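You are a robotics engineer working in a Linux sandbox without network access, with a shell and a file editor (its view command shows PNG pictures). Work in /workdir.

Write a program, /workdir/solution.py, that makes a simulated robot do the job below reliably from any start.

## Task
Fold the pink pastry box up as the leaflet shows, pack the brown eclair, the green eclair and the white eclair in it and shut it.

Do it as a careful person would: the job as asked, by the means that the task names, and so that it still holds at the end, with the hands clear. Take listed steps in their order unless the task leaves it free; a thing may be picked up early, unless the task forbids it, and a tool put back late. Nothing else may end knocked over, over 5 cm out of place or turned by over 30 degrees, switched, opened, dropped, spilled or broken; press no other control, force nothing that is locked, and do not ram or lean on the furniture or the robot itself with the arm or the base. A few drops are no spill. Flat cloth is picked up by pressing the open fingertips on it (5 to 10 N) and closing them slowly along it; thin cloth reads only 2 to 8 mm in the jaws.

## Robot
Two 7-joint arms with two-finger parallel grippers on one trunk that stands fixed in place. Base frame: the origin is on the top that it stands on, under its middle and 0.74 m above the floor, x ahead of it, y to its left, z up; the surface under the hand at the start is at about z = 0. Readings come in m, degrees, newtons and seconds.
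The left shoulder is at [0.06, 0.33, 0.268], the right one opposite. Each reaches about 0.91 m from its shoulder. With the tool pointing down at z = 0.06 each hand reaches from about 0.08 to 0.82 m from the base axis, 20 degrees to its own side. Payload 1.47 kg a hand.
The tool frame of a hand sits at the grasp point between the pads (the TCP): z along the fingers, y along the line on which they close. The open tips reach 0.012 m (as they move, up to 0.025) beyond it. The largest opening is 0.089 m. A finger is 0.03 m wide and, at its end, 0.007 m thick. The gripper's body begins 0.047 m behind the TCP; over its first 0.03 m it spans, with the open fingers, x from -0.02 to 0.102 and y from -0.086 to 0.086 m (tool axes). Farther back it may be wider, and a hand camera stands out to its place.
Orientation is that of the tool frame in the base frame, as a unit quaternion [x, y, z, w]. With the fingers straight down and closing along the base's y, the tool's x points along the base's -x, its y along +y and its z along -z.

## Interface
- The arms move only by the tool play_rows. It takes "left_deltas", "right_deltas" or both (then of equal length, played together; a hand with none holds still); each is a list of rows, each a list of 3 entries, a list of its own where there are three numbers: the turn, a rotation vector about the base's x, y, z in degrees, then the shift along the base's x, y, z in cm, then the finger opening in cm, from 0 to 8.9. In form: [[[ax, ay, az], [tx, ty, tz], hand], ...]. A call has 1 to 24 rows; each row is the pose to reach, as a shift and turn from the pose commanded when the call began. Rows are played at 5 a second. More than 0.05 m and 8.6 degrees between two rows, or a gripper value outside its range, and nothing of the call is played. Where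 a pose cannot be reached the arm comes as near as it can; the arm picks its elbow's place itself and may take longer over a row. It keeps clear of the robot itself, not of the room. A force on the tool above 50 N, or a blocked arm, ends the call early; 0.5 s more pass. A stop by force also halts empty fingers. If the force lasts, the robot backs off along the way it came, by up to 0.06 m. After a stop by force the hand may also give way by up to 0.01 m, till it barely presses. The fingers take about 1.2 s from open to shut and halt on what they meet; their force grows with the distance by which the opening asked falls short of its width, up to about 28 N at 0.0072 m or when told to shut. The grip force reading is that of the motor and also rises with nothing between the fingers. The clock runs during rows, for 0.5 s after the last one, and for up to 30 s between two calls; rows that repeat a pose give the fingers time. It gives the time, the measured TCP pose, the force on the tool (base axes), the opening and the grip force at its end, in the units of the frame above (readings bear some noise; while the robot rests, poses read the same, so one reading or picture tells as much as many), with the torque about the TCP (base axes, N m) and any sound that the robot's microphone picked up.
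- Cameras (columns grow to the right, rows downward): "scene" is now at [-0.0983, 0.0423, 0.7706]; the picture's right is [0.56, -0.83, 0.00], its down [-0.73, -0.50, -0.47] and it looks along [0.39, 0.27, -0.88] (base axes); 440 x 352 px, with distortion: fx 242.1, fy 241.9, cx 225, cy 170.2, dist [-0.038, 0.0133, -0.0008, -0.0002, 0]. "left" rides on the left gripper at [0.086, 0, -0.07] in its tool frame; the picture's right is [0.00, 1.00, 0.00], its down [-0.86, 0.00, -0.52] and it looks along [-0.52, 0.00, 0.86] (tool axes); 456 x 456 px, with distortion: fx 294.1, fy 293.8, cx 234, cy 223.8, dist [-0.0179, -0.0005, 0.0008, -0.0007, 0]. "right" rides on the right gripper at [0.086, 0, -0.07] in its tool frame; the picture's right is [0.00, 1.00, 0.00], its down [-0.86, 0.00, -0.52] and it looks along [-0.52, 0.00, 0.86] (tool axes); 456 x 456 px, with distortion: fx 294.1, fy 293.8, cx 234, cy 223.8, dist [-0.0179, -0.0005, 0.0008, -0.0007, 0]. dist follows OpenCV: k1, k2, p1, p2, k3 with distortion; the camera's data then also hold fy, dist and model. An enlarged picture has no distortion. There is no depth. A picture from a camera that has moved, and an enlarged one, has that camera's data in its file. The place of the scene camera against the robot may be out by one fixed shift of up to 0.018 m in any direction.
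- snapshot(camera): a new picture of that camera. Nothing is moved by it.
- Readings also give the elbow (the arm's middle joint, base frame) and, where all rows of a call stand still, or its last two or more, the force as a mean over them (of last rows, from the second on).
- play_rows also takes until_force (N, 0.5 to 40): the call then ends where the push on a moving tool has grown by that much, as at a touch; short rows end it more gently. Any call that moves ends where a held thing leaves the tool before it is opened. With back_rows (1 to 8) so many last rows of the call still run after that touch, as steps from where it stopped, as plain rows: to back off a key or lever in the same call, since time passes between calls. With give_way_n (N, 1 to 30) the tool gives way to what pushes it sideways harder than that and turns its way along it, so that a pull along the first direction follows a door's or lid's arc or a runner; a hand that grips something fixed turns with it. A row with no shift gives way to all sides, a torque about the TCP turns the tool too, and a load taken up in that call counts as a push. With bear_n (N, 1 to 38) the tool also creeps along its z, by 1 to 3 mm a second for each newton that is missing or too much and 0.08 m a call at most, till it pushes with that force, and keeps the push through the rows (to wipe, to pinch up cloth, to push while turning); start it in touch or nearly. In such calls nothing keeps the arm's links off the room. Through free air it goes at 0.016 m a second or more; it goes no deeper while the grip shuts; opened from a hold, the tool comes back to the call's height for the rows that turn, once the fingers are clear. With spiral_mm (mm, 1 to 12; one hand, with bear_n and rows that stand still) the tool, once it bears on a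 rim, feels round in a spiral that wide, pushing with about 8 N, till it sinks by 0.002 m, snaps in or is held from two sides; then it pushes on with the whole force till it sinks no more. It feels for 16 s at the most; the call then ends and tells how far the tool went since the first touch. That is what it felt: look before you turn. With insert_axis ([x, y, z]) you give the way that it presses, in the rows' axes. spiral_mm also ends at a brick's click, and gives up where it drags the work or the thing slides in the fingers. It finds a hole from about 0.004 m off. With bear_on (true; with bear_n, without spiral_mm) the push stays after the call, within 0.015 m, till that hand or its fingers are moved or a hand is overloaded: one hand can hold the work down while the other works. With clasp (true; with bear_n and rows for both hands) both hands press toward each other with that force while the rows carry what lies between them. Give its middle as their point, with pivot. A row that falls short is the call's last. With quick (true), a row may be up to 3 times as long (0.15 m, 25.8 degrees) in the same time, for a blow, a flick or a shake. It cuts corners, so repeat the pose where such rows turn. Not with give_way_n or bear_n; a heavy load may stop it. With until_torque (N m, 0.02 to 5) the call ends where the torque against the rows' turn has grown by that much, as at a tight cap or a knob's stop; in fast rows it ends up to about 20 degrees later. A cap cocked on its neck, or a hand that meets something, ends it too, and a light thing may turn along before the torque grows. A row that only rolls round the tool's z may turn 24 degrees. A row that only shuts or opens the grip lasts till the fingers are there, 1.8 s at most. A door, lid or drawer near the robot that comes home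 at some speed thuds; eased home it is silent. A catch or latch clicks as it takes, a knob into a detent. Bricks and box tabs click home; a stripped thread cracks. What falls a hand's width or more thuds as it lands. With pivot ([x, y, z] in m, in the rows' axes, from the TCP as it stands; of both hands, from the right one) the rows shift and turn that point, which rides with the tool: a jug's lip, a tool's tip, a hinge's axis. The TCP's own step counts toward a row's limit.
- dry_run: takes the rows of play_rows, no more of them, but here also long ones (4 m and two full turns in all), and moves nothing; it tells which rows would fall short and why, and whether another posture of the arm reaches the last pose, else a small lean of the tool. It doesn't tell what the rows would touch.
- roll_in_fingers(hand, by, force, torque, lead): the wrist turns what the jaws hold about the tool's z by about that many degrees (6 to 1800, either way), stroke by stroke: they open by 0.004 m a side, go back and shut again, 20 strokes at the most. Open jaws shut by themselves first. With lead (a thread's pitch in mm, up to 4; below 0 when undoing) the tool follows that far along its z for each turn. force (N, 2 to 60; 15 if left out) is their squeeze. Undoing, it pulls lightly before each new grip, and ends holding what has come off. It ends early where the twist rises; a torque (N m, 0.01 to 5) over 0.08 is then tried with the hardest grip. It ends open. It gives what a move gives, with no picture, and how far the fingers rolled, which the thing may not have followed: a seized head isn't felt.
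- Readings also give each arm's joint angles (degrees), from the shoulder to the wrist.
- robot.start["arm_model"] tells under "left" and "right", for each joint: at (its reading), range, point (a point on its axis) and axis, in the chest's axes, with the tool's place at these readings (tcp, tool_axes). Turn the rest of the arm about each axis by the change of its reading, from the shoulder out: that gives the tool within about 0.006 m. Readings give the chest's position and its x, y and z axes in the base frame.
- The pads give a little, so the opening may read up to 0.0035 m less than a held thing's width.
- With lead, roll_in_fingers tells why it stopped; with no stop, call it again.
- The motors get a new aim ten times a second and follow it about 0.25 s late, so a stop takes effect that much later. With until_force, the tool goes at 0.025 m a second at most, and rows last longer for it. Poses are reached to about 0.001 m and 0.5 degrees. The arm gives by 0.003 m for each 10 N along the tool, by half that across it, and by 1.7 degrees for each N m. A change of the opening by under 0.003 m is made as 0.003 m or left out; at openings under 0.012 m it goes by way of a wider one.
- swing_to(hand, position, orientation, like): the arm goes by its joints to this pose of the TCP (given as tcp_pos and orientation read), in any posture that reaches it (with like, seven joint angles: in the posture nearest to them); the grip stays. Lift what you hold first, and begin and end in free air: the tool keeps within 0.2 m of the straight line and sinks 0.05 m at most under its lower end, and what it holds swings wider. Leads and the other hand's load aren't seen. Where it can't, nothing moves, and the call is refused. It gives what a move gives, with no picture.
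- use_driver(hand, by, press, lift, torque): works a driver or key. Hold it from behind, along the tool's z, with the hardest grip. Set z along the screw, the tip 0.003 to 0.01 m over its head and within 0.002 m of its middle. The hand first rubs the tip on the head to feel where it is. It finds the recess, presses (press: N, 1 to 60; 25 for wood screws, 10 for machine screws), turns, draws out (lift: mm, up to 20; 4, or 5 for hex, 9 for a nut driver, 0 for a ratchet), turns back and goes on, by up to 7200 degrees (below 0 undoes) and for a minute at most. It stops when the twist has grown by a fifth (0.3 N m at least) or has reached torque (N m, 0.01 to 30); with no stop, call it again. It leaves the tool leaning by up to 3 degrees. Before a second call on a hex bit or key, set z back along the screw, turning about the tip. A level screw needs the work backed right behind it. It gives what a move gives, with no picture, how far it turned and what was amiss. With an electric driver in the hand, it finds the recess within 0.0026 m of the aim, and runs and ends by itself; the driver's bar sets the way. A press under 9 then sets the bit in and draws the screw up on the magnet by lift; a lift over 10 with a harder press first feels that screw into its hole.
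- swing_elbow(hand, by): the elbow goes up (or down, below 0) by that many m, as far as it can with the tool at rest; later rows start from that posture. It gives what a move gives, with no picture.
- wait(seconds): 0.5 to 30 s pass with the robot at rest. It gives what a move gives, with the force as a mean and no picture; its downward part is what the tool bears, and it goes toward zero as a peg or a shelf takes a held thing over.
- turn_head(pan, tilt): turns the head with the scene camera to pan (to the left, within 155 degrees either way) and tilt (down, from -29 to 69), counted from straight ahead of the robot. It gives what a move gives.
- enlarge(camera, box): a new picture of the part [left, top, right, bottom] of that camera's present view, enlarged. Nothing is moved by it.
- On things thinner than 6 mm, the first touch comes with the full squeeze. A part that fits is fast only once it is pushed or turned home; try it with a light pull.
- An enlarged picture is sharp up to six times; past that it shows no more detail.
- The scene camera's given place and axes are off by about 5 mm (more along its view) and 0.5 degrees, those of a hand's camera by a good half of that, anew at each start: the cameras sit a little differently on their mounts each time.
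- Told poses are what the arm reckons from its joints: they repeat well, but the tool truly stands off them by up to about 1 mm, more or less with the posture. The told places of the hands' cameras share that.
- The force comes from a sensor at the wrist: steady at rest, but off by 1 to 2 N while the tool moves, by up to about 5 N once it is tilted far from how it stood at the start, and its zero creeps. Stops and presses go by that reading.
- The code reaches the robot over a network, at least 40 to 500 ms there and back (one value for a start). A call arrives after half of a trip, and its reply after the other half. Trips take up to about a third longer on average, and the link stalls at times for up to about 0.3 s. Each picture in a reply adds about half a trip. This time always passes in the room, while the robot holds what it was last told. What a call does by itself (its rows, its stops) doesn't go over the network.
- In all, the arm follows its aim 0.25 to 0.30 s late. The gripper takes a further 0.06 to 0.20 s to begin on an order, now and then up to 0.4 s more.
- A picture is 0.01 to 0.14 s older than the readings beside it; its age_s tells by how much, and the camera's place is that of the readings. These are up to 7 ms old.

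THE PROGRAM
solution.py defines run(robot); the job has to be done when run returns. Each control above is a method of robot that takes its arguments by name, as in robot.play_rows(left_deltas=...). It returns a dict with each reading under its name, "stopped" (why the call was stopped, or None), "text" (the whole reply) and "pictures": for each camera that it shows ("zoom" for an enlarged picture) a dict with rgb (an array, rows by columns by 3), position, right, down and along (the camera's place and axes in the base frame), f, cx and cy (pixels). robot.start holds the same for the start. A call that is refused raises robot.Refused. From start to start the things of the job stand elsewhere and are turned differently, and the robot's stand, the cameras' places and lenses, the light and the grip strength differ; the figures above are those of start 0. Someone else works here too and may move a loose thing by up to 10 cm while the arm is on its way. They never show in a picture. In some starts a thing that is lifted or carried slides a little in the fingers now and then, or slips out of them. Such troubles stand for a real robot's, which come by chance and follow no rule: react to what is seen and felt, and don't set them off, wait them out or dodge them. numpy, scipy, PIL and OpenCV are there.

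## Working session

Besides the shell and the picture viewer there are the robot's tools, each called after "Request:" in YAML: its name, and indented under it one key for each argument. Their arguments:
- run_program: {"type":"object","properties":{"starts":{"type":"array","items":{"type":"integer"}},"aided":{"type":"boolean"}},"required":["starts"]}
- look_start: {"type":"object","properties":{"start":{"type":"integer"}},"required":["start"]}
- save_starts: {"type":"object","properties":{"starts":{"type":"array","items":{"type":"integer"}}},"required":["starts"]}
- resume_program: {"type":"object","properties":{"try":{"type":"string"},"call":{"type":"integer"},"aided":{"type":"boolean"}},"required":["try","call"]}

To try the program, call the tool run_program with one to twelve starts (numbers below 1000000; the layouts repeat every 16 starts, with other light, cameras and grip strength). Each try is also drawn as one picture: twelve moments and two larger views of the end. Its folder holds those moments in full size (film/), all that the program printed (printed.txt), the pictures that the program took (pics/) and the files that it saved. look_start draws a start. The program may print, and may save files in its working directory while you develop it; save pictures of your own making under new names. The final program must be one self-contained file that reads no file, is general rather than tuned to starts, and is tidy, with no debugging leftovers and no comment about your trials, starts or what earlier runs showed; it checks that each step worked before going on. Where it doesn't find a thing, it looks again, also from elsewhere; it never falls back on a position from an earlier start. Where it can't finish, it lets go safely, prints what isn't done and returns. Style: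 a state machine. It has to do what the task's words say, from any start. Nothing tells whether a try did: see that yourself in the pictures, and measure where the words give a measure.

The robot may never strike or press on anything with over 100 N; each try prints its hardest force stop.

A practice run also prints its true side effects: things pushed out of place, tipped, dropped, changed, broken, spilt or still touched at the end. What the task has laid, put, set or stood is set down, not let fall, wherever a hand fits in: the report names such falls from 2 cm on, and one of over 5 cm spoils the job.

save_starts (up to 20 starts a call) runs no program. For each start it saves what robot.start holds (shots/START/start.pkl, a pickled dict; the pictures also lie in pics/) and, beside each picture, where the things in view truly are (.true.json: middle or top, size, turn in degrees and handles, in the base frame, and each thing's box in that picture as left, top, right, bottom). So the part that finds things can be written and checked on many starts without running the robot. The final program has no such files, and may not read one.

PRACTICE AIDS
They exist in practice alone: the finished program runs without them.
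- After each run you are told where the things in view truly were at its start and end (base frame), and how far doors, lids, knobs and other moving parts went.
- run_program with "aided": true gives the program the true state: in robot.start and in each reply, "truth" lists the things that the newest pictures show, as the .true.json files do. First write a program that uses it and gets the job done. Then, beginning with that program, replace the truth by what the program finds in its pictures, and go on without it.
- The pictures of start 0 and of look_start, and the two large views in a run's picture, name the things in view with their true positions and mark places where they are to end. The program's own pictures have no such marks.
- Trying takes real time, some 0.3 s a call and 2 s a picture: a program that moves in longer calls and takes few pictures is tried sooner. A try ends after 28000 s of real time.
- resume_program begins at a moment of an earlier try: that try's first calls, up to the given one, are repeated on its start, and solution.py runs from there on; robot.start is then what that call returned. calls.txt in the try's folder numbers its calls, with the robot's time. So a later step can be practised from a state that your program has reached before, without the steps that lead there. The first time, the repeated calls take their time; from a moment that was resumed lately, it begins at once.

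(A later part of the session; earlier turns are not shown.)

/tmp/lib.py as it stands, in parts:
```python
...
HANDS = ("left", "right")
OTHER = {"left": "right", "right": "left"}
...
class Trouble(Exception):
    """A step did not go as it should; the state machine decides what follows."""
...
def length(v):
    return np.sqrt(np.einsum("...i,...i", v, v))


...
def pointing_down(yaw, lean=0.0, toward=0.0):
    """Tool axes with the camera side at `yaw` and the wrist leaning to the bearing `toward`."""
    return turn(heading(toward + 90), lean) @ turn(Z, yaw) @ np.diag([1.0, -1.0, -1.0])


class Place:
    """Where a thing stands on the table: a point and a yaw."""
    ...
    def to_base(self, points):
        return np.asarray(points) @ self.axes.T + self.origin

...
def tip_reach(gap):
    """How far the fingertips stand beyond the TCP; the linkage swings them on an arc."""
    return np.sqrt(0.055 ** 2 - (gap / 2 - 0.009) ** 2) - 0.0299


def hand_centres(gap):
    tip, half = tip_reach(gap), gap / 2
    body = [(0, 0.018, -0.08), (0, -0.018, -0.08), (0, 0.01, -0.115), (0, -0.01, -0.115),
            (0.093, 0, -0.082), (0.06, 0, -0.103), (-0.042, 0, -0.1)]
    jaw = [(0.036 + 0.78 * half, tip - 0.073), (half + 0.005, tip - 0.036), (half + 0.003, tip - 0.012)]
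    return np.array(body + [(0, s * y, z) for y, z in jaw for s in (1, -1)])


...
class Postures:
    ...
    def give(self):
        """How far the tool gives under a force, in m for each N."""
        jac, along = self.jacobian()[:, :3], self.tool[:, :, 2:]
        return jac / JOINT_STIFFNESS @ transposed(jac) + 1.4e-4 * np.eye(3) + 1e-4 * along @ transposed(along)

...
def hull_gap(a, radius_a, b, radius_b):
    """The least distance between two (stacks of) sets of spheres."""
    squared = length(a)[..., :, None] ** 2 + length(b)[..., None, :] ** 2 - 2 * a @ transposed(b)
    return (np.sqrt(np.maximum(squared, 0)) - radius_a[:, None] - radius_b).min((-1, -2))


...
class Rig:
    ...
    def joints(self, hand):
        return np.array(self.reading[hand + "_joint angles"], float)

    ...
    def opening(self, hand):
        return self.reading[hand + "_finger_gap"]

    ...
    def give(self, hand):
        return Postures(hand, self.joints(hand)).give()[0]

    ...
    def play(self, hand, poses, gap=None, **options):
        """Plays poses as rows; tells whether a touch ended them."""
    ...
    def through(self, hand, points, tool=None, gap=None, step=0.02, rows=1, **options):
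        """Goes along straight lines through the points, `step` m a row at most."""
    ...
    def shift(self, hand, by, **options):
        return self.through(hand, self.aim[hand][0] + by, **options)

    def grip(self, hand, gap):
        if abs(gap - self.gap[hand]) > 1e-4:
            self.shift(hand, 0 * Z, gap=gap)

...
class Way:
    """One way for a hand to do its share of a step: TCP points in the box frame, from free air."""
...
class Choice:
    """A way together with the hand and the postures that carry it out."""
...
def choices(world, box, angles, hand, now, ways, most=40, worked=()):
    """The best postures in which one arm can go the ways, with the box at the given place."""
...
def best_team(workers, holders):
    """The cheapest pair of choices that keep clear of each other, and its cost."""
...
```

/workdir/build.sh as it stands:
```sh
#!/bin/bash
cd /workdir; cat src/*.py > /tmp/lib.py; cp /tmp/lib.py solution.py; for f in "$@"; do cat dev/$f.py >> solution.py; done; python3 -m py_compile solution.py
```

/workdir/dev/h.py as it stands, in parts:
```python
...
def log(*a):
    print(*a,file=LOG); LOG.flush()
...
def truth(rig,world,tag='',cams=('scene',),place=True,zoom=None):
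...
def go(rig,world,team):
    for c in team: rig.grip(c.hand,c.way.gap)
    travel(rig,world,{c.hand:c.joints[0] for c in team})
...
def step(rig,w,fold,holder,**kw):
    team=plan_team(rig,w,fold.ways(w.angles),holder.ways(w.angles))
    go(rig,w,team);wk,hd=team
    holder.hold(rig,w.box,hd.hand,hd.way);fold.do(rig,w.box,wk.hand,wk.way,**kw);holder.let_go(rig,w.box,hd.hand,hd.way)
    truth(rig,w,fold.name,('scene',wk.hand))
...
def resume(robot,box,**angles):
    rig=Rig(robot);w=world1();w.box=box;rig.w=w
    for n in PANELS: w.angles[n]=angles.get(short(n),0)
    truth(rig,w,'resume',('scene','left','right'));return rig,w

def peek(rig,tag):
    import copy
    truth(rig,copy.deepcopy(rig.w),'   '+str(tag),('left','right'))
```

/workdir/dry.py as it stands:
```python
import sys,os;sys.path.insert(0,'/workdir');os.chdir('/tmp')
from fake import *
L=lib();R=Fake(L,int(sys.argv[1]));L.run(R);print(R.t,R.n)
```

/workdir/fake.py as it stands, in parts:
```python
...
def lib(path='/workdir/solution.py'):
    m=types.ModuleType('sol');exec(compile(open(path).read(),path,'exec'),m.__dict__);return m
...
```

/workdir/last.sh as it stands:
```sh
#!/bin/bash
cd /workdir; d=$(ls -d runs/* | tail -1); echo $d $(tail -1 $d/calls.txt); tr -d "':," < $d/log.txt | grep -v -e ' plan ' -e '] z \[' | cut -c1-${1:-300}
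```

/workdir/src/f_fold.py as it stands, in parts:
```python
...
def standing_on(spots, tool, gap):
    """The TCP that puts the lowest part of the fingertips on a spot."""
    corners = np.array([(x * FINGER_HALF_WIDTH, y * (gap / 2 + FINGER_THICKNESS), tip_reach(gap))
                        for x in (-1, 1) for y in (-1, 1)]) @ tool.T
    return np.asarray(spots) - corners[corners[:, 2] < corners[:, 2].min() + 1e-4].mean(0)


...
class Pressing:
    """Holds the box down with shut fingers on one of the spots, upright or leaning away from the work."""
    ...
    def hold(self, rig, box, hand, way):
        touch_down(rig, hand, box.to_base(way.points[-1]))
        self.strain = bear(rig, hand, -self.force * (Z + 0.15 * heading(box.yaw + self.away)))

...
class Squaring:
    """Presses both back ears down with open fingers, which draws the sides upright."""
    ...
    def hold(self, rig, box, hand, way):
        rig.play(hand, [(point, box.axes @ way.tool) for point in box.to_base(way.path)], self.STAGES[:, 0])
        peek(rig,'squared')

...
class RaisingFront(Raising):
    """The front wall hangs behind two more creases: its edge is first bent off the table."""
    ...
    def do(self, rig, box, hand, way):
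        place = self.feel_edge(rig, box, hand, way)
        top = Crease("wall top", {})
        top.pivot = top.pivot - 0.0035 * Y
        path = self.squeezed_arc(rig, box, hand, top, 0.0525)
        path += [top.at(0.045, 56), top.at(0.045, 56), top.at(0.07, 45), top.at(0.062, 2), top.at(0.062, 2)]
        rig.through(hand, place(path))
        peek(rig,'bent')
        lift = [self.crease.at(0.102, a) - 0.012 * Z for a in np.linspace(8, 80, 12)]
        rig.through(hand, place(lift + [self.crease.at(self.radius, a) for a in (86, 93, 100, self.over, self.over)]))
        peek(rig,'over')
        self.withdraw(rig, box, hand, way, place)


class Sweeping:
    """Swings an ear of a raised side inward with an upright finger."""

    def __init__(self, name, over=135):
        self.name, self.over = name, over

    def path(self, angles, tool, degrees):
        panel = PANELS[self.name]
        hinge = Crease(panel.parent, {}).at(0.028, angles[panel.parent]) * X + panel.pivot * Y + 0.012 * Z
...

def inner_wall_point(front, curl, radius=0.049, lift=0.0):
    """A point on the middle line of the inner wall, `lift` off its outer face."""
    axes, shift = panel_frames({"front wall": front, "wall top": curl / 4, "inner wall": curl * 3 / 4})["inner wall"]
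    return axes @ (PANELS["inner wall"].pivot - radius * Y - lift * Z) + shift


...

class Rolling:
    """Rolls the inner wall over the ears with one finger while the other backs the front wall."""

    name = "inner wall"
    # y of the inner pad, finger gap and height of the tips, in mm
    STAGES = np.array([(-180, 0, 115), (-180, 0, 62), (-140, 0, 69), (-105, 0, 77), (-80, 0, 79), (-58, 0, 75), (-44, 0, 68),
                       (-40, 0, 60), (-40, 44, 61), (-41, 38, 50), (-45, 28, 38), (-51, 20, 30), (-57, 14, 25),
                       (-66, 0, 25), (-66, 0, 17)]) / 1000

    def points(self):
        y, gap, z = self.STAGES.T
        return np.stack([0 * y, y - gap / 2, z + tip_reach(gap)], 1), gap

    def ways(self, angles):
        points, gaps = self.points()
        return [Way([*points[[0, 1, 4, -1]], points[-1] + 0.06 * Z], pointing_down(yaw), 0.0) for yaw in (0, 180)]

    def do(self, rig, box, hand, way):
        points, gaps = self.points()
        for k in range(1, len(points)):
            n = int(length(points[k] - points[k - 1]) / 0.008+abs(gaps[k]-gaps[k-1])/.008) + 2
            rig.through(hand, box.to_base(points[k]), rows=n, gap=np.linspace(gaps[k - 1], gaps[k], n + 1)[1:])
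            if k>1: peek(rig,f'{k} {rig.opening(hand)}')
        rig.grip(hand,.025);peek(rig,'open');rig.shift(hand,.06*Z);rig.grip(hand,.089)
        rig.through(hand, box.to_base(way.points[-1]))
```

Request:
resume_program:
  try: "028_start1"
  call: 117
  aided: true

```text
start 1: the program ran to its end; ended at 275 s after 61 calls; force stops 0; side effects: none; picture: runs/036_start1/film.png
truly, at the start (base frame, m): pink pastry box middle [0.204, -0.129, 0.002], turned -20.0 degrees; eclair middle [0.161, -0.476, 0.017], turned -180.0 degrees; pink pastry box inside top [0.205, -0.128, 0.003], turned -20.0 degrees; eclair middle [0.095, -0.48, 0.017], turned -177.0 degrees; eclair middle [0.029, -0.484, 0.017], turned -174.0 degrees; pink pastry box right back ear middle [0.332, -0.075, 0.002], turned to 0.0 degrees (shut 90.0, open 0.0); pink pastry box right lid wing middle [0.354, 0.016, 0.002], turned to 0.0 degrees (shut 90.0, open 0.0); pink pastry box right side middle [0.301, -0.164, 0.002], turned to -0.0 degrees (shut 90.0, open 0.0); pink pastry box lid middle [0.267, 0.044, 0.002], turned to 0.0 degrees (shut 90.0, open 0.0); pink pastry box back wall middle [0.236, -0.04, 0.002], turned to -0.0 degrees (shut 90.0, open 0.0); pink pastry box lid flap middle [0.296, 0.124, 0.002], turned to 0.0 degrees (shut 90.0, open 0.0); pink pastry box right front ear middle [0.268, -0.253, 0.002], turned to -0.0 degrees (shut 90.0, open 0.0); eclair tray middle [0.095, -0.48, 0.005], turned -177.0 degrees; pink pastry box left lid wing middle [0.182, 0.078, 0.002], turned to 0.0 degrees (shut 90.0, open 0.0); pink pastry box front wall middle [0.172, -0.219, 0.002], turned to -0.0 degrees (shut 90.0, open 0.0); pink pastry box left back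 ear middle [0.14, -0.006, 0.002], turned to 0.0 degrees (shut 90.0, open 0.0)
truly, at the end (base frame, m): pink pastry box middle [0.27, -0.005, 0.002], turned 1.0 degrees; pink pastry box inside top [0.27, -0.003, 0.003], turned 1.0 degrees; eclair middle [0.029, -0.484, 0.017], turned -174.0 degrees; pink pastry box inner wall middle [0.272, -0.094, 0.071], turned to 22.7 degrees (shut 90.0, open 0.0); pink pastry box wall top middle [0.273, -0.106, 0.045], turned to 43.0 degrees (shut 90.0, open 0.0); pink pastry box front wall middle [0.272, -0.09, 0.022], turned to 51.1 degrees (shut 90.0, open 0.0); pink pastry box left back ear middle [0.209, 0.068, 0.035], turned to 72.1 degrees (shut 90.0, open 0.0); pink pastry box right back ear middle [0.328, 0.068, 0.035], turned to 77.4 degrees (shut 90.0, open 0.0); pink pastry box left front ear middle [0.213, -0.079, 0.035], turned to 76.0 degrees (shut 90.0, open 0.0); pink pastry box right front ear middle [0.331, -0.077, 0.035], turned to 75.1 degrees (shut 90.0, open 0.0); pink pastry box back wall middle [0.268, 0.09, 0.002], turned to 0.0 degrees (shut 90.0, open 0.0); pink pastry box left side middle [0.185, -0.007, 0.026], turned to 70.1 degrees (shut 90.0, open 0.0); pink pastry box right side middle [0.356, -0.003, 0.026], turned to 69.5 degrees (shut 90.0, open 0.0); pink pastry box lid middle [0.266, 0.179, 0.002], turned to -0.0 degrees (shut 90.0, open 0.0); pink pastry box left lid wing middle [0.175, 0.18, 0.002], turned to 0.0 degrees (shut 90.0, open 0.0); pink pastry box right lid wing middle [0.357, 0.184, 0.002], turned to 0.0 degrees (shut 90.0, open 0.0)
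truly, parts that move: pink pastry box right back ear turns from 90 (shut) to 0 (open) degrees: 0 at the start, 0 to 90.2 on the way, 77.4 at the end; pink pastry box right lid wing turns from 90 (shut) to 0 (open) degrees: 0 at the start, 0 to 0 on the way, 0 at the end; pink pastry box right side turns from 90 (shut) to 0 (open) degrees: -0 at the start, -0 to 89.8 on the way, 69.5 at the end; pink pastry box lid turns from 90 (shut) to 0 (open) degrees: 0 at the start, -0.1 to 0 on the way, -0 at the end; pink pastry box back wall turns from 90 (shut) to 0 (open) degrees: -0 at the start, -0 to 1.3 on the way, 0 at the end; pink pastry box lid flap turns from 90 (shut) to 0 (open) degrees: 0 at the start, 0 to 0 on the way, 0 at the end; pink pastry box right front ear turns from 90 (shut) to 0 (open) degrees: -0 at the start, -0 to 90.1 on the way, 75.1 at the end; pink pastry box left lid wing turns from 90 (shut) to 0 (open) degrees: 0 at the start, 0 to 0 on the way, 0 at the end
```

```bash
cd /workdir && ./last.sh
```

```text
runs/036_start1 178 274.4 s snapshot
resume t 216.5 271 -18 1.2 {fw 42 wt 2 iw 18 ls 66 lfe 76 lbe 72 rs 64 rfe 75 rbe 77} FL 1 0 0 FR 0 0 0
   squared t 230.1 271 -18 1.2 {fw 36 ls 88 lfe 83 rs 87 rfe 82} FL 0 0 3 FR 0 0 0
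   2 0.0 t 235.3 271 -18 1.2 {fw 47 iw 19 lfe 85 rfe 84} FL -1 0 3 FR 0 0 0
   3 0.0 t 238.0 271 -18 1.2 {fw 67 wt 4 iw 21 lfe 88 rfe 87} FL -1 0 3 FR 0 -1 0
   4 0.0 t 240.4 271 -18 1.3 {fw 83 lfe 89 rfe 89} FL -1 0 3 FR -1 -1 0
   5 0.0 t 242.7 270 -17 1.0 tilt 1 {fw 90 wt 12 iw 32 bw 1 lfe 90 lbe 74 rfe 90 rbe 78} FL -1 1 3 FR 0 -3 2
   6 0.0 t 244.7 270 -5 1.3 {wt 17 iw 39 bw 0 ls 89 lbe 84 rs 88 rbe 89} FL -1 0 3 FR 0 -4 4
   7 0.0 t 246.7 270 -5 1.3 {wt 38 iw 40} FL -1 0 3 FR -1 -2 6
   8 0.0448 t 250.1 270 -5 1.3 {wt 37 iw 35} FL -1 0 3 FR -1 0 6
   9 0.0385 t 252.4 270 -5 1.3 {fw 81 wt 67 iw 39 lfe 89 rfe 89} FL -1 0 3 FR -1 0 6
   10 0.0318 t 254.6 270 -5 1.2 {fw 74 wt 74 iw 40 rs 90} FL -1 0 1 FR -3 -4 26
   11 0.0336 t 256.8 270 -5 1.2 {wt 71 iw 45} FL -1 0 1 FR -4 -1 40
   12 0.0318 t 259.4 270 -5 1.3 {fw 72 wt 72 iw 31} FL -1 0 3 FR 1 -4 14
   13 0.0318 t 261.7 270 -5 1.3 {fw 69 wt 75} FL -1 0 3 FR 1 -3 12
   14 0.0343 t 263.7 270 -5 1.3 {wt 78} FL -1 0 3 FR 0 -6 15
   open t 266.2 270 -5 1.3 {fw 70 wt 74 iw 33} FL -1 0 3 FR 0 0 1
inner wall t 273.9 270 -5 1.3 {fw 51 wt 43 iw 23 ls 70 lfe 76 lbe 72 rs 70 rfe 75 rbe 77} FL -1 -1 -1 FR 0 0 0
```

```bash
cd /workdir && python3 - <<'E'
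s=open('src/f_fold.py').read()
a=s.index("    STAGES = np.array([(-180");b=s.index("    def points(self)")
s=s[:a]+'''    STAGES = np.array([(-145, 0, 120), (-145, 0, 78), (-85, 0, 88), (-45, 0, 86), (-40, 0, 73),
                       (-39, 0, 60), (-36, 46, 61), (-37, 38, 50), (-42, 30, 38), (-49, 22, 30), (-56, 15, 25),
                       (-66, 0, 25), (-66, 0, 17)]) / 1000

'''+s[b:]
s=s[:s.index("def inner_wall_point")]+s[s.index("class Rolling:"):]
a=s.index("        rig.through(hand, place(lift +");b=s.index("class Sweeping")
s=s[:a]+'''        curl = [Y * y + Z * z for y, z in ((-0.055, 0.09), (-0.04, 0.087), (-0.028, 0.078), (-0.024, 0.067))]
        rig.through(hand, place(lift + curl + curl[-1:]), step=0.008)
        peek(rig,'over')
        rig.through(hand, place(curl[::-1] + [Y * -0.115 + Z * 0.085, Y * -0.115 + Z * 0.12]))


'''+s[b:]
open('src/f_fold.py','w').write(s)
E
cat > dev/t3.py <<'E'
def main(robot):
    rig,w=resume(robot,Place(.273,-.02,0),rs=65,ls=65,lfe=75,rfe=75,lbe=75,rbe=75)
    step(rig,w,RaisingFront(),Pressing([(-.03,.045),(.03,.045),(0,.05)],90,34))
    w.angles.update({'front wall':55,'inner wall':30})
    step(rig,w,Rolling(),Squaring())
E
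./build.sh h t3 && python3 dry.py 1; grep TROU /tmp/log.txt
```

```text
76.09824418375518 79
```

Request:
resume_program:
  try: "025_start1"
  call: 96
  aided: true

```text
start 1: the program ran to its end; ended at 277 s after 76 calls; force stops 0; side effects: none; picture: runs/037_start1/film.png
truly, at the start (base frame, m): pink pastry box middle [0.204, -0.129, 0.002], turned -20.0 degrees; eclair middle [0.161, -0.476, 0.017], turned -180.0 degrees; pink pastry box inside top [0.205, -0.128, 0.003], turned -20.0 degrees; eclair middle [0.095, -0.48, 0.017], turned -177.0 degrees; eclair middle [0.029, -0.484, 0.017], turned -174.0 degrees; pink pastry box right back ear middle [0.332, -0.075, 0.002], turned to 0.0 degrees (shut 90.0, open 0.0); pink pastry box right lid wing middle [0.354, 0.016, 0.002], turned to 0.0 degrees (shut 90.0, open 0.0); pink pastry box right side middle [0.301, -0.164, 0.002], turned to -0.0 degrees (shut 90.0, open 0.0); pink pastry box lid middle [0.267, 0.044, 0.002], turned to 0.0 degrees (shut 90.0, open 0.0); pink pastry box back wall middle [0.236, -0.04, 0.002], turned to -0.0 degrees (shut 90.0, open 0.0); pink pastry box lid flap middle [0.296, 0.124, 0.002], turned to 0.0 degrees (shut 90.0, open 0.0); pink pastry box right front ear middle [0.268, -0.253, 0.002], turned to -0.0 degrees (shut 90.0, open 0.0); eclair tray middle [0.095, -0.48, 0.005], turned -177.0 degrees; pink pastry box left lid wing middle [0.182, 0.078, 0.002], turned to 0.0 degrees (shut 90.0, open 0.0); pink pastry box front wall middle [0.172, -0.219, 0.002], turned to -0.0 degrees (shut 90.0, open 0.0); pink pastry box left back ear middle [0.14, -0.006, 0.002], turned to 0.0 degrees (shut 90.0, open 0.0)
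truly, at the end (base frame, m): pink pastry box middle [0.271, -0.036, 0.002], turned 2.0 degrees; eclair middle [0.161, -0.476, 0.017], turned -180.0 degrees; pink pastry box inside top [0.271, -0.034, 0.003], turned 2.0 degrees; eclair middle [0.095, -0.48, 0.017], turned -177.0 degrees; eclair middle [0.029, -0.484, 0.017], turned -174.0 degrees; pink pastry box inner wall middle [0.273, -0.116, 0.059], turned to 75.7 degrees (shut 90.0, open 0.0); pink pastry box wall top middle [0.274, -0.138, 0.045], turned to 26.0 degrees (shut 90.0, open 0.0); pink pastry box left back ear middle [0.209, 0.041, 0.034], turned to 62.5 degrees (shut 90.0, open 0.0); pink pastry box right back ear middle [0.328, 0.042, 0.034], turned to 68.5 degrees (shut 90.0, open 0.0); pink pastry box front wall middle [0.273, -0.121, 0.022], turned to 51.1 degrees (shut 90.0, open 0.0); pink pastry box back wall middle [0.269, 0.059, 0.002], turned to -0.0 degrees (shut 90.0, open 0.0); pink pastry box left front ear middle [0.216, -0.109, 0.035], turned to 78.2 degrees (shut 90.0, open 0.0); pink pastry box lid middle [0.266, 0.148, 0.002], turned to 0.0 degrees (shut 90.0, open 0.0); pink pastry box left side middle [0.187, -0.038, 0.026], turned to 71.8 degrees (shut 90.0, open 0.0); pink pastry box right side middle [0.356, -0.034, 0.026], turned to 71.9 degrees (shut 90.0, open 0.0); pink pastry box left lid wing middle [0.175, 0.149, 0.002], turned to 0.0 degrees (shut 90.0, open 0.0)
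truly, parts that move: pink pastry box right back ear turns from 90 (shut) to 0 (open) degrees: 0 at the start, 0 to 85.8 on the way, 68.5 at the end; pink pastry box right lid wing turns from 90 (shut) to 0 (open) degrees: 0 at the start, 0 to 0 on the way, 0 at the end; pink pastry box right side turns from 90 (shut) to 0 (open) degrees: -0 at the start, -0 to 90.6 on the way, 71.9 at the end; pink pastry box lid turns from 90 (shut) to 0 (open) degrees: 0 at the start, -0.1 to 4.8 on the way, 0 at the end; pink pastry box back wall turns from 90 (shut) to 0 (open) degrees: -0 at the start, -0 to 10 on the way, -0 at the end; pink pastry box lid flap turns from 90 (shut) to 0 (open) degrees: 0 at the start, 0 to 0 on the way, 0 at the end; pink pastry box right front ear turns from 90 (shut) to 0 (open) degrees: -0 at the start, -0 to 120.9 on the way, 78.1 at the end; pink pastry box left lid wing turns from 90 (shut) to 0 (open) degrees: 0 at the start, 0 to 0 on the way, 0 at the end
```

```bash
cd /workdir && ./last.sh
```

```text
runs/037_start1 172 276.7 s snapshot
resume t 179.4 271 -18 1.3 {ls 68 lfe 76 lbe 72 rs 64 rfe 75 rbe 77} FL 0 0 0 FR 0 0 0
   edge error [-0.024   1.0457 -0.1586]
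   bent t 205.4 271 -18 1.5 {iw 19} FL 0 4 35 FR 0 0 0
   over t 215.0 271 -18 1.5 {fw 99 wt 14 iw 50 ls 69 lfe 120 rs 69 rfe 121} FL 0 4 35 FR -1 -2 9
front wall t 221.6 270 -18 1.4 {fw 51 wt 1 iw 24 ls 68 lfe 76 rfe 75} FL 1 0 0 FR 0 0 0
   squared t 237.4 270 -18 1.4 {fw 46 ls 90 lfe 86 lbe 73 rs 87 rfe 84 rbe 78} FL -1 1 3 FR 0 0 0
   2 0.0 t 242.8 270 -18 1.5 {fw 78 wt 2 iw 25 lfe 89 rfe 88} FL -1 0 3 FR 0 0 0
   3 0.0 t 245.6 270 -17 1.4 tilt 4 {fw 90 wt 10 iw 39 bw 4 lfe 90 lbe 77 rfe 90 rbe 82} FL -1 1 2 FR 0 -3 1
   4 0.0 t 248.2 270 -12 1.6 {wt 13 iw 48 bw 0 ls 90 lbe 80 rs 90 rbe 86} FL -1 0 2 FR 0 -1 3
   5 0.0 t 250.2 270 -12 1.6 {fw 89 iw 74} FL -1 0 2 FR -1 1 4
   6 0.0465 t 253.7 270 -12 1.6 {wt 11 iw 77} FL -1 0 3 FR 0 1 3
   7 0.0385 t 255.9 270 -12 1.6 {iw 98} FL -1 0 3 FR 0 0 4
   8 0.0297 t 258.1 270 -12 1.6 {iw 123} FL -1 0 3 FR 0 1 4
   9 0.0224 t 260.4 270 -15 1.6 {wt 10 iw 139 lbe 78 rbe 84} FL -1 0 2 FR 0 2 4
   10 0.0189 t 262.4 271 -17 1.7 {fw 90 wt 17 iw 138 lbe 76 rbe 82} FL -1 0 3 FR -1 5 10
   11 0.0164 t 264.9 271 -19 1.7 {wt 28 iw 134 lbe 73 rbe 79} FL -1 0 2 FR -1 4 10
   12 0.0112 t 266.9 271 -19 1.6 {wt 55 iw 124} FL -1 0 2 FR -1 -5 24
   open t 269.8 271 -21 1.7 {fw 89 wt 41 iw 117 lbe 70 rbe 76} FL -1 0 2 FR 0 1 1
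inner wall t 276.1 271 -36 1.6 {fw 51 wt 26 iw 76 ls 72 lfe 78 lbe 62 rs 72 rbe 68} FL -1 0 -1 FR 0 0 0
```

```bash
cd /workdir && python3 - <<'E'
s=open('src/f_fold.py').read()
a=s.index("    STAGES = np.array([(-145");b=s.index("    def points(self)")
s=s[:a]+'''    STAGES = np.array([(-145, 0, 120), (-145, 0, 80), (-120, 0, 84), (-87, 0, 96), (-67, 0, 96), (-49, 0, 92),
                       (-41, 0, 85), (-37, 0, 74),
                       (-37, 0, 60), (-34, 46, 60), (-35, 39, 48), (-41, 31, 36), (-48, 23, 28), (-55, 16, 22),
                       (-65, 0, 22), (-65, 0, 16)]) / 1000

'''+s[b:]
s=s.replace("if k>1: peek","if k>4: peek").replace("((-0.055, 0.09), (-0.04, 0.087), (-0.028, 0.078), (-0.024, 0.067))","((-0.075, 0.076), (-0.055, 0.071), (-0.046, 0.067), (-0.041, 0.063))")
s=s.replace("np.linspace(8, 80, 12)","np.linspace(8, 72, 11)")
open('src/f_fold.py','w').write(s)
E
sed -i 's/\[(-.03,.045),(.03,.045),(0,.05)\]/[(-.03,.025),(.03,.025),(0,.03)]/' dev/t3.py
./build.sh h t3 && python3 dry.py 1; grep TROU /tmp/log.txt
```

```text
86.58898556546467 86
```

Request:
resume_program:
  try: "025_start1"
  call: 96
  aided: true

```text
start 1: the program ran to its end; ended at 277 s after 78 calls; force stops 0; side effects: none; picture: runs/038_start1/film.png
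truly, at the start (base frame, m): pink pastry box middle [0.204, -0.129, 0.002], turned -20.0 degrees; eclair middle [0.161, -0.476, 0.017], turned -180.0 degrees; pink pastry box inside top [0.205, -0.128, 0.003], turned -20.0 degrees; eclair middle [0.095, -0.48, 0.017], turned -177.0 degrees; eclair middle [0.029, -0.484, 0.017], turned -174.0 degrees; pink pastry box right back ear middle [0.332, -0.075, 0.002], turned to 0.0 degrees (shut 90.0, open 0.0); pink pastry box right lid wing middle [0.354, 0.016, 0.002], turned to 0.0 degrees (shut 90.0, open 0.0); pink pastry box right side middle [0.301, -0.164, 0.002], turned to -0.0 degrees (shut 90.0, open 0.0); pink pastry box lid middle [0.267, 0.044, 0.002], turned to 0.0 degrees (shut 90.0, open 0.0); pink pastry box back wall middle [0.236, -0.04, 0.002], turned to -0.0 degrees (shut 90.0, open 0.0); pink pastry box lid flap middle [0.296, 0.124, 0.002], turned to 0.0 degrees (shut 90.0, open 0.0); pink pastry box right front ear middle [0.268, -0.253, 0.002], turned to -0.0 degrees (shut 90.0, open 0.0); eclair tray middle [0.095, -0.48, 0.005], turned -177.0 degrees; pink pastry box left lid wing middle [0.182, 0.078, 0.002], turned to 0.0 degrees (shut 90.0, open 0.0); pink pastry box front wall middle [0.172, -0.219, 0.002], turned to -0.0 degrees (shut 90.0, open 0.0); pink pastry box left back ear middle [0.14, -0.006, 0.002], turned to 0.0 degrees (shut 90.0, open 0.0)
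truly, at the end (base frame, m): pink pastry box middle [0.272, -0.037, 0.002], turned 1.0 degrees; pink pastry box inside top [0.272, -0.035, 0.003], turned 1.0 degrees; eclair middle [0.029, -0.484, 0.017], turned -174.0 degrees; pink pastry box inner wall middle [0.274, -0.115, 0.061], turned to 69.6 degrees (shut 90.0, open 0.0); pink pastry box wall top middle [0.274, -0.137, 0.046], turned to 29.8 degrees (shut 90.0, open 0.0); pink pastry box front wall middle [0.274, -0.121, 0.022], turned to 53.1 degrees (shut 90.0, open 0.0); pink pastry box left back ear middle [0.208, 0.044, 0.033], turned to 55.1 degrees (shut 90.0, open 0.0); pink pastry box right back ear middle [0.332, 0.045, 0.034], turned to 59.2 degrees (shut 90.0, open 0.0); pink pastry box back wall middle [0.27, 0.058, 0.002], turned to -0.1 degrees (shut 90.0, open 0.0); pink pastry box right front ear middle [0.331, -0.108, 0.035], turned to 77.7 degrees (shut 90.0, open 0.0); pink pastry box left side middle [0.187, -0.039, 0.026], turned to 71.3 degrees (shut 90.0, open 0.0); pink pastry box right side middle [0.357, -0.035, 0.026], turned to 71.3 degrees (shut 90.0, open 0.0); pink pastry box lid middle [0.268, 0.147, 0.002], turned to 0.0 degrees (shut 90.0, open 0.0); pink pastry box left lid wing middle [0.177, 0.148, 0.002], turned to 0.1 degrees (shut 90.0, open 0.0); pink pastry box right lid wing middle [0.359, 0.152, 0.002], turned to 0.0 degrees (shut 90.0, open 0.0); pink pastry box lid flap middle [0.266, 0.232, 0.002], turned to 0.1 degrees (shut 90.0, open 0.0)
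truly, parts that move: pink pastry box right back ear turns from 90 (shut) to 0 (open) degrees: 0 at the start, 0 to 78.6 on the way, 59.2 at the end; pink pastry box right lid wing turns from 90 (shut) to 0 (open) degrees: 0 at the start, 0 to 0 on the way, 0 at the end; pink pastry box right side turns from 90 (shut) to 0 (open) degrees: -0 at the start, -0 to 87.9 on the way, 71.3 at the end; pink pastry box lid turns from 90 (shut) to 0 (open) degrees: 0 at the start, -0.1 to 6.1 on the way, 0 at the end; pink pastry box back wall turns from 90 (shut) to 0 (open) degrees: -0 at the start, -0.1 to 10.4 on the way, -0.1 at the end; pink pastry box lid flap turns from 90 (shut) to 0 (open) degrees: 0 at the start, 0 to 0.1 on the way, 0.1 at the end; pink pastry box right front ear turns from 90 (shut) to 0 (open) degrees: -0 at the start, -0 to 128 on the way, 77.7 at the end; pink pastry box left lid wing turns from 90 (shut) to 0 (open) degrees: 0 at the start, 0 to 0.1 on the way, 0.1 at the end
```

```bash
cd /workdir && ./last.sh
```

```text
runs/038_start1 174 277.2 s snapshot
resume t 179.4 271 -18 1.3 {ls 68 lfe 76 lbe 72 rs 64 rfe 75 rbe 77} FL 0 0 0 FR 0 0 0
   edge error [-0.0262  1.1433 -0.0586]
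   bent t 205.4 271 -18 1.2 {iw 17} FL 2 5 34 FR 0 0 0
   over t 214.4 271 -18 1.2 {fw 104 wt 14 iw 37 ls 63 lfe 129 rs 62 rfe 128} FL 2 4 33 FR -1 -1 6
front wall t 221.0 271 -18 1.2 {fw 53 wt 3 iw 18 ls 60 lfe 76 rs 60 rfe 75} FL 1 0 0 FR 0 0 0
   squared t 235.0 272 -19 1.2 {fw 48 ls 86 lfe 83 lbe 70 rs 85 rfe 83 rbe 75} FL -1 0 2 FR 0 0 0
   5 0.0 t 244.6 272 -18 1.2 tilt 3 {fw 90 wt 9 iw 30 bw 3 lfe 90 lbe 72 rfe 90 rbe 77} FL 0 1 2 FR 0 -2 1
   6 0.0 t 246.6 272 -17 1.3 tilt 3 {wt 15 iw 38} FL -1 1 2 FR 0 -3 2
   7 0.0 t 248.6 272 -15 1.3 {wt 22 iw 42 bw 0 lbe 74 rbe 79} FL -1 0 4 FR 1 -3 3
   8 0.0 t 250.7 272 -15 1.3 {wt 24 iw 64} FL -1 0 3 FR -1 1 4
   9 0.0458 t 254.1 272 -15 1.3 {wt 22 iw 67} FL -1 0 3 FR 0 1 3
   10 0.0403 t 256.3 272 -15 1.3 {iw 87} FL -1 0 3 FR 0 0 4
   11 0.0315 t 258.6 272 -15 1.3 {fw 90 iw 111} FL -1 0 3 FR 0 1 4
   12 0.0231 t 260.8 272 -16 1.3 {wt 24 iw 124 lbe 73 rbe 78} FL -1 0 2 FR -1 3 6
   13 0.0189 t 262.8 272 -16 1.3 {wt 37 ls 87 rs 87} FL -1 0 1 FR -1 4 11
   14 0.0091 t 266.0 272 -17 1.2 {fw 90 wt 58 iw 122 lbe 71 rbe 76} FL -1 0 1 FR 0 0 3
   15 0.0091 t 267.8 272 -17 1.2 {wt 59 iw 120 ls 88 rs 88} FL -1 0 1 FR -1 -3 18
   open t 270.3 272 -21 1.3 {fw 89 wt 47 iw 110 lbe 67 rbe 72} FL -1 0 2 FR 0 1 1
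inner wall t 276.6 272 -37 1.2 {fw 53 wt 30 iw 70 ls 71 lbe 55 rs 71 rfe 78 rbe 59} FL -1 0 -1 FR 0 0 0
```

```bash
cd /workdir && python3 - <<'E'
s=open('src/f_fold.py').read()
a=s.index("    STAGES = np.array([(-145");b=s.index("    def points(self)")
s=s[:a]+'''    STAGES = np.array([(-145, 0, 120), (-145, 0, 80), (-120, 0, 84), (-87, 0, 96), (-67, 0, 96), (-49, 0, 92),
                       (-42, 0, 85), (-44, 0, 74), (-53, 0, 65), (-52, 0, 56), (-52, 0, 44), (-50, 0, 59), 
                       (-36, 0, 58), (-31, 49, 59), (-31, 43, 46), (-37, 35, 33), (-46, 25, 25), (-54, 17, 20),
                       (-65, 0, 20), (-65, 0, 15)]) / 1000

'''+s[b:]
s=s.replace("if k>4: peek","if k>6: peek").replace("((-0.075, 0.076), (-0.055, 0.071), (-0.046, 0.067), (-0.041, 0.063))","((-0.055, 0.09), (-0.04, 0.087), (-0.028, 0.078), (-0.024, 0.067))")
s=s.replace("np.linspace(8, 72, 11)","np.linspace(8, 80, 12)")
open('src/f_fold.py','w').write(s)
E
cat > dev/t3.py <<'E'
def main(robot):
    rig,w=resume(robot,Place(.27,-.018,1.3),rs=68,ls=68,lfe=75,rfe=75,lbe=75,rbe=75,fw=51,iw=24,wt=1)
    step(rig,w,Rolling(),Squaring())
E
./build.sh h t3 && python3 dry.py 1; grep TROU /tmp/log.txt;  awk '$2>220 && $2<222.5' runs/037_start1/calls.txt
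```

```text
50.52250000000012 68
118 221.6 s play_rows
119 221.8 s snapshot
120 222.1 s snapshot
```

Request:
resume_program:
  try: "037_start1"
  call: 118
  aided: true

```text
start 1: the program ran to its end; ended at 287 s after 66 calls; force stops 0; side effects: none; picture: runs/039_start1/film.png
truly, at the start (base frame, m): pink pastry box middle [0.204, -0.129, 0.002], turned -20.0 degrees; eclair middle [0.161, -0.476, 0.017], turned -180.0 degrees; pink pastry box inside top [0.205, -0.128, 0.003], turned -20.0 degrees; eclair middle [0.095, -0.48, 0.017], turned -177.0 degrees; eclair middle [0.029, -0.484, 0.017], turned -174.0 degrees; pink pastry box right back ear middle [0.332, -0.075, 0.002], turned to 0.0 degrees (shut 90.0, open 0.0); pink pastry box right lid wing middle [0.354, 0.016, 0.002], turned to 0.0 degrees (shut 90.0, open 0.0); pink pastry box right side middle [0.301, -0.164, 0.002], turned to -0.0 degrees (shut 90.0, open 0.0); pink pastry box lid middle [0.267, 0.044, 0.002], turned to 0.0 degrees (shut 90.0, open 0.0); pink pastry box back wall middle [0.236, -0.04, 0.002], turned to -0.0 degrees (shut 90.0, open 0.0); pink pastry box lid flap middle [0.296, 0.124, 0.002], turned to 0.0 degrees (shut 90.0, open 0.0); pink pastry box right front ear middle [0.268, -0.253, 0.002], turned to -0.0 degrees (shut 90.0, open 0.0); eclair tray middle [0.095, -0.48, 0.005], turned -177.0 degrees; pink pastry box left lid wing middle [0.182, 0.078, 0.002], turned to 0.0 degrees (shut 90.0, open 0.0); pink pastry box front wall middle [0.172, -0.219, 0.002], turned to -0.0 degrees (shut 90.0, open 0.0); pink pastry box left back ear middle [0.14, -0.006, 0.002], turned to 0.0 degrees (shut 90.0, open 0.0)
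truly, at the end (base frame, m): pink pastry box middle [0.269, 0.003, 0.002], turned 1.0 degrees; pink pastry box inside top [0.269, 0.005, 0.003], turned 1.0 degrees; eclair middle [0.029, -0.484, 0.017], turned -174.0 degrees; pink pastry box inner wall middle [0.272, -0.104, 0.056], turned to 78.5 degrees (shut 90.0, open 0.0); pink pastry box wall top middle [0.272, -0.111, 0.031], turned to 1.1 degrees (shut 90.0, open 0.0); pink pastry box right back ear middle [0.327, 0.077, 0.035], turned to 77.4 degrees (shut 90.0, open 0.0); pink pastry box left back ear middle [0.208, 0.076, 0.035], turned to 72.1 degrees (shut 90.0, open 0.0); pink pastry box front wall middle [0.272, -0.087, 0.016], turned to 33.0 degrees (shut 90.0, open 0.0); pink pastry box right front ear middle [0.33, -0.068, 0.035], turned to 75.1 degrees (shut 90.0, open 0.0); pink pastry box left front ear middle [0.213, -0.071, 0.035], turned to 76.0 degrees (shut 90.0, open 0.0); pink pastry box back wall middle [0.267, 0.098, 0.002], turned to 0.0 degrees (shut 90.0, open 0.0); pink pastry box left side middle [0.184, 0.001, 0.026], turned to 70.1 degrees (shut 90.0, open 0.0); pink pastry box right side middle [0.355, 0.006, 0.026], turned to 69.5 degrees (shut 90.0, open 0.0); pink pastry box lid middle [0.265, 0.188, 0.002], turned to -0.0 degrees (shut 90.0, open 0.0); pink pastry box left lid wing middle [0.174, 0.189, 0.002], turned to 0.0 degrees (shut 90.0, open 0.0); pink pastry box right lid wing middle [0.356, 0.193, 0.002], turned to 0.0 degrees (shut 90.0, open 0.0)
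truly, parts that move: pink pastry box right back ear turns from 90 (shut) to 0 (open) degrees: 0 at the start, 0 to 103 on the way, 77.4 at the end; pink pastry box right lid wing turns from 90 (shut) to 0 (open) degrees: 0 at the start, 0 to 0 on the way, 0 at the end; pink pastry box right side turns from 90 (shut) to 0 (open) degrees: -0 at the start, -0 to 90.9 on the way, 69.5 at the end; pink pastry box lid turns from 90 (shut) to 0 (open) degrees: 0 at the start, -0.1 to 0 on the way, -0 at the end; pink pastry box back wall turns from 90 (shut) to 0 (open) degrees: -0 at the start, -0 to 2.3 on the way, 0 at the end; pink pastry box lid flap turns from 90 (shut) to 0 (open) degrees: 0 at the start, 0 to 0 on the way, 0 at the end; pink pastry box right front ear turns from 90 (shut) to 0 (open) degrees: -0 at the start, -0 to 120.9 on the way, 75.1 at the end; pink pastry box left lid wing turns from 90 (shut) to 0 (open) degrees: 0 at the start, 0 to 0 on the way, 0 at the end
```

```bash
cd /workdir && ./last.sh
```

```text
runs/039_start1 184 286.8 s snapshot
resume t 221.6 270 -18 1.4 {fw 51 wt 1 iw 24 ls 68 lfe 76 lbe 72 rs 68 rfe 75 rbe 77} FL 1 0 0 FR 0 0 0
   squared t 235.2 270 -18 1.4 {fw 46 ls 89 lfe 86 rs 88 rfe 86} FL 0 0 4 FR 0 0 0
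   7 0.0 t 247.6 271 -18 1.7 {fw 90 wt 12 iw 49 lfe 90 rfe 90} FL -1 0 3 FR 0 0 4
   8 0.0 t 249.6 271 -18 1.7 {fw 88 iw 61} FL -1 0 3 FR -1 1 6
   9 0.0 t 251.6 271 -18 1.7 {fw 88 iw 86} FL -1 0 3 FR 0 1 7
   10 0.0 t 253.7 271 -18 1.7 {fw 85 wt 10 iw 122} FL -1 0 3 FR 0 1 6
   11 0.0 t 255.7 271 -18 1.7 {fw 80 wt 6 iw 95 lfe 89 rfe 89} FL -1 0 3 FR 0 0 2
   12 0.0 t 257.7 271 -18 1.7 {fw 86 wt 5 iw 93} FL -1 0 3 FR 0 0 1
   13 0.0486 t 261.2 271 -18 1.7 {fw 42 wt 6 iw 102 lfe 86 rfe 86} FL -1 0 3 FR 0 0 1
   14 0.043 t 264.0 271 -18 1.7 {fw 44 wt 7 iw 116 ls 90 lfe 88 rs 90 rfe 88 rbe 76} FL -1 0 1 FR -1 -3 12
   15 0.0381 t 267.0 271 4 1.7 {lbe 96 rbe 103} FL 0 0 2 FR 1 -3 7
   16 0.029 t 269.8 271 4 1.7 {fw 36 iw 119} FL -1 -1 2 FR 0 3 11
   17 0.0297 t 271.8 270 4 1.4 {fw 25 iw 128 lfe 86 rfe 86} FL -1 -1 3 FR 2 1 2
   18 0.0301 t 274.0 270 4 1.4 {fw 21} FL -1 0 3 FR 0 1 2
   19 0.0297 t 275.9 270 4 1.4 {fw 17 iw 134 lfe 85 rfe 84} FL -1 0 3 FR 0 1 2
   open t 278.1 270 4 1.4 {} FL -1 0 3 FR 0 1 2
inner wall t 286.2 269 4 1.3 {fw 33 wt 1 iw 78 ls 70 lfe 76 lbe 72 rs 70 rfe 75 rbe 77} FL -1 0 -1 FR 0 0 0
```

```bash
cd /workdir
python3 - <<'E'
s=open('src/f_fold.py').read()
s=s[:s.index("class Rolling:")]+'''class Rolling:
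    """Rolls the inner wall over the ears, then takes the double wall between the fingers."""

    name = "inner wall"
    # y of the inner pad, finger gap and height of the tips, in mm
    STAGES = np.array([(-145, 0, 120), (-145, 0, 80), (-120, 0, 84), (-87, 0, 96), (-67, 0, 96), (-49, 0, 92),
                       (-42, 0, 85), (-41, 0, 74), (-40, 0, 60), (-37, 45, 60), (-38, 37, 48), (-43, 29, 36),
                       (-49, 22, 28), (-55, 16, 22), (-62, 8, 22), (-62, 8, 22)]) / 1000

    def ways(self, angles):
        y, gap, z = self.STAGES.T
        ways = []
        for yaw, x in ((0, 0.025), (180, -0.025), (0, 0), (180, 0)):
            path = np.stack([x + 0 * y, y - gap / 2, z + tip_reach(gap)], 1)
            ways.append(Way(path[[0, 1, 5, -1]], pointing_down(yaw), 0.0, abs(x) * 10, path=path))
        return ways

    def do(self, rig, box, hand, way):
        stages = np.column_stack([way.path, self.STAGES[:, 1]])
        rows = np.vstack([np.linspace(a, b, int(length(b - a) / 0.007) + 2)[1:] for a, b in zip(stages, stages[1:])])
        rig.play(hand, [(point, box.axes @ way.tool) for point in box.to_base(rows[:, :3])], rows[:, 3])
        peek(rig,f'pinched {rig.opening(hand)}')

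    def let_go(self, rig, box, hand, way):
        rig.grip(hand, 0.03)
        peek(rig,'open')
        rig.shift(hand, 0.06 * Z)


class Seating:
    """Presses on top of the double wall till its tabs click into the floor."""

    def ways(self, angles):
        ways = []
        for x, lean, off, yaw in itertools.product((-0.052, 0.052), (20, 35), (0, 45, 90), range(0, 360, 45)):
            toward = off if x > 0 else 180 - off
            tool = pointing_down(toward + yaw, lean, toward)
            point = standing_on([x, -0.064, 0.055], tool, 0)
            ways.append(Way([point + 0.03 * Z, point], tool, 0.0, lean / 100 + 0.5 * bool(yaw % 90 or off % 90)))
        return ways

    def do(self, rig, box, hand, way):
        point = box.to_base(way.points[-1])
        rig.through(hand, point + 0.008 * Z)
        for f in (10,20,30,38):
            rig.through(hand, point - rig.give(hand) @ Z * f, step=0.003)
            peek(rig,f'press {f} {rig.opening(OTHER[hand])}')
        rig.through(hand, [point, box.to_base(way.points[0])])
'''
open('src/f_fold.py','w').write(s)
s=open('dev/h.py').read()
s+='''
def roll(rig,w):
    R,Q,S=Rolling(),Squaring(),Seating();best=(np.inf,None);fw=('front wall','wall top','inner wall')
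    for h in HANDS:
        o=OTHER[h]
        W=choices(w,w.box,w.angles,h,rig.joints(h),R.ways(w.angles),worked=fw)
        H=choices(w,w.box,w.angles,o,rig.joints(o),Q.ways(w.angles),150)
        P=choices(w,w.box,w.angles,o,rig.joints(o),S.ways(w.angles),200,worked=fw)
        for c in W:
            a=best_team([c],H);b=best_team([Choice(h,c.way,c.joints[-1:],0)],P)
            if a[0]+b[0]<best[0]: best=(a[0]+b[0],a[1]+b[1][1:])
    if best[1] is None: raise Trouble('no team')
    wk,hd,pr=best[1]
    for c in best[1]: log('  ',c.hand,c.joints[0].round(),'z',c.way.tool[:,2].round(2),'x',c.way.tool[:,0].round(2),round(c.cost,2))
    go(rig,w,[wk,hd]);Q.hold(rig,w.box,hd.hand,hd.way);R.do(rig,w.box,wk.hand,wk.way);Q.let_go(rig,w.box,hd.hand,hd.way)
    w.angles.update({n:90 for n in fw+('left side','right side','left front ear','right front ear')})
    go(rig,w,[pr]);S.do(rig,w.box,pr.hand,pr.way);R.let_go(rig,w.box,wk.hand,wk.way)
    truth(rig,w,'rolled',('scene','left','right'))
'''
open('dev/h.py','w').write(s)
E
sed -i 's/step(rig,w,Rolling(),Squaring())/roll(rig,w)/' dev/t3.py
./build.sh h t3 && python3 dry.py 1; grep -e TROU -e 'z \[' /tmp/log.txt
```

```text
0 3
TROUBLE no team []
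```

```bash
cd /workdir && sed -i "s/^            if a\[0\]+b\[0\]<best/            log('  plan',h,len(H),len(P),a[0],b[0])\n&/" dev/h.py && ./build.sh h t3 && python3 dry.py 1; sort /tmp/log.txt | uniq -c | cut -c1-100 | head
```

```text
0 3
     39   plan left 65 200 inf inf
      1   plan right 83 200 1.768855673886796 inf
      1   plan right 83 200 1.800659007088324 inf
      1   plan right 83 200 1.9031377186330316 inf
      1   plan right 83 200 1.9302628942011455 inf
      1   plan right 83 200 1.9665496056966147 inf
      1   plan right 83 200 1.9756706776977009 inf
      1   plan right 83 200 2.0494971765051635 inf
      1   plan right 83 200 2.0567902171285786 inf
      1   plan right 83 200 2.0626812845605356 inf
```

```bash
cd /workdir && cat > /tmp/a.py <<'E'
import sys,os;sys.path.insert(0,'/workdir');os.chdir('/tmp')
from fake import *
import itertools
L=lib();r=np.array(L.HAND_RADIUS+[43]*4)/1000
def hs(p,t,g): return np.vstack([L.hand_centres(g),np.linspace([0,0,-.15],[0,0,-.262],4)])@t.T+p
for wx in (0,.025,.04):
  W=hs(np.array([wx,-.066,.047]),L.pointing_down(0),.008)
  for lean in (20,30,40):
    out=[]
    for off in (-45,0,45,90):
      row=[]
      for yaw in (0,90,180,270):
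        tool=L.pointing_down(180-off+yaw,lean,180-off);p=L.standing_on([-.058,-.064,.055],tool,0)
        row.append(int(1e3*min(L.hull_gap(hs(p+dz*L.Z,tool,0),r,W,r) for dz in (0,.02))))
      out.append(row)
    print(wx,lean,out)
E
python3 /tmp/a.py
```

```text
0 20 [[-32, -35, -32, -35], [-24, -36, -58, -36], [-28, -34, -28, -34], [-39, -39, -39, -39]]
0 30 [[-16, -27, -24, -27], [-8, -27, -48, -27], [-13, -27, -27, -27], [-30, -27, -30, -27]]
0 40 [[-2, -16, -16, -16], [0, -13, -22, -13], [-1, -14, -17, -14], [-23, -20, -23, -20]]
0.025 20 [[-14, -12, -14, -12], [-4, -17, -48, -17], [-11, -12, -11, -12], [-32, -19, -32, -38]]
0.025 30 [[2, -3, -4, -3], [11, -3, -24, -3], [4, -3, -6, -3], [-19, -11, -19, -21]]
0.025 40 [[14, 7, 7, 7], [19, 10, 2, 10], [15, 8, 6, 8], [-7, 0, -7, -10]]
0.04 20 [[0, 1, 0, 1], [5, -2, -33, -2], [0, 1, 0, 1], [-22, -8, -22, -39]]
0.04 30 [[14, 10, 8, 10], [23, 11, -9, 11], [16, 11, 7, 11], [-13, 0, -13, -22]]
0.04 40 [[26, 21, 22, 21], [30, 25, 17, 25], [27, 22, 21, 22], [-3, 9, -3, -10]]
```

```bash
cd /workdir && sed -i 's/((0, 0.025), (180, -0.025), (0, 0), (180, 0))/((0, 0.035), (180, -0.035))/; s/0.0, abs(x) \* 10, path=path/0.0, path=path/; s/itertools.product((-0.052, 0.052), (20, 35), (0, 45, 90), range(0, 360, 45))/itertools.product((-0.064, 0.064), (25, 38), (0, 25), range(0, 360, 90))/; s/lean \/ 100 + 0.5 \* bool(yaw % 90 or off % 90)/(lean + off) \/ 100/' src/f_fold.py && ./build.sh h t3 && python3 dry.py 1; grep -e TROU -e 'z \[' /tmp/log.txt
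```

```text
51.502142613656034 47
   right [ 24. -28.  10. 157.   6.  50.  28.] z [ 0.  0. -1.] x [1. 0. 0.] 0.62
   left [-11. -32.  65. 157.  55.  44. 100.] z [-0.   -0.17 -0.98] x [ 0.    0.98 -0.17] 0.98
   left [  51.    8.   36.  135.  -57.   54. -140.] z [ 0.62 -0.   -0.79] x [0. 1. 0.] 0.7
```

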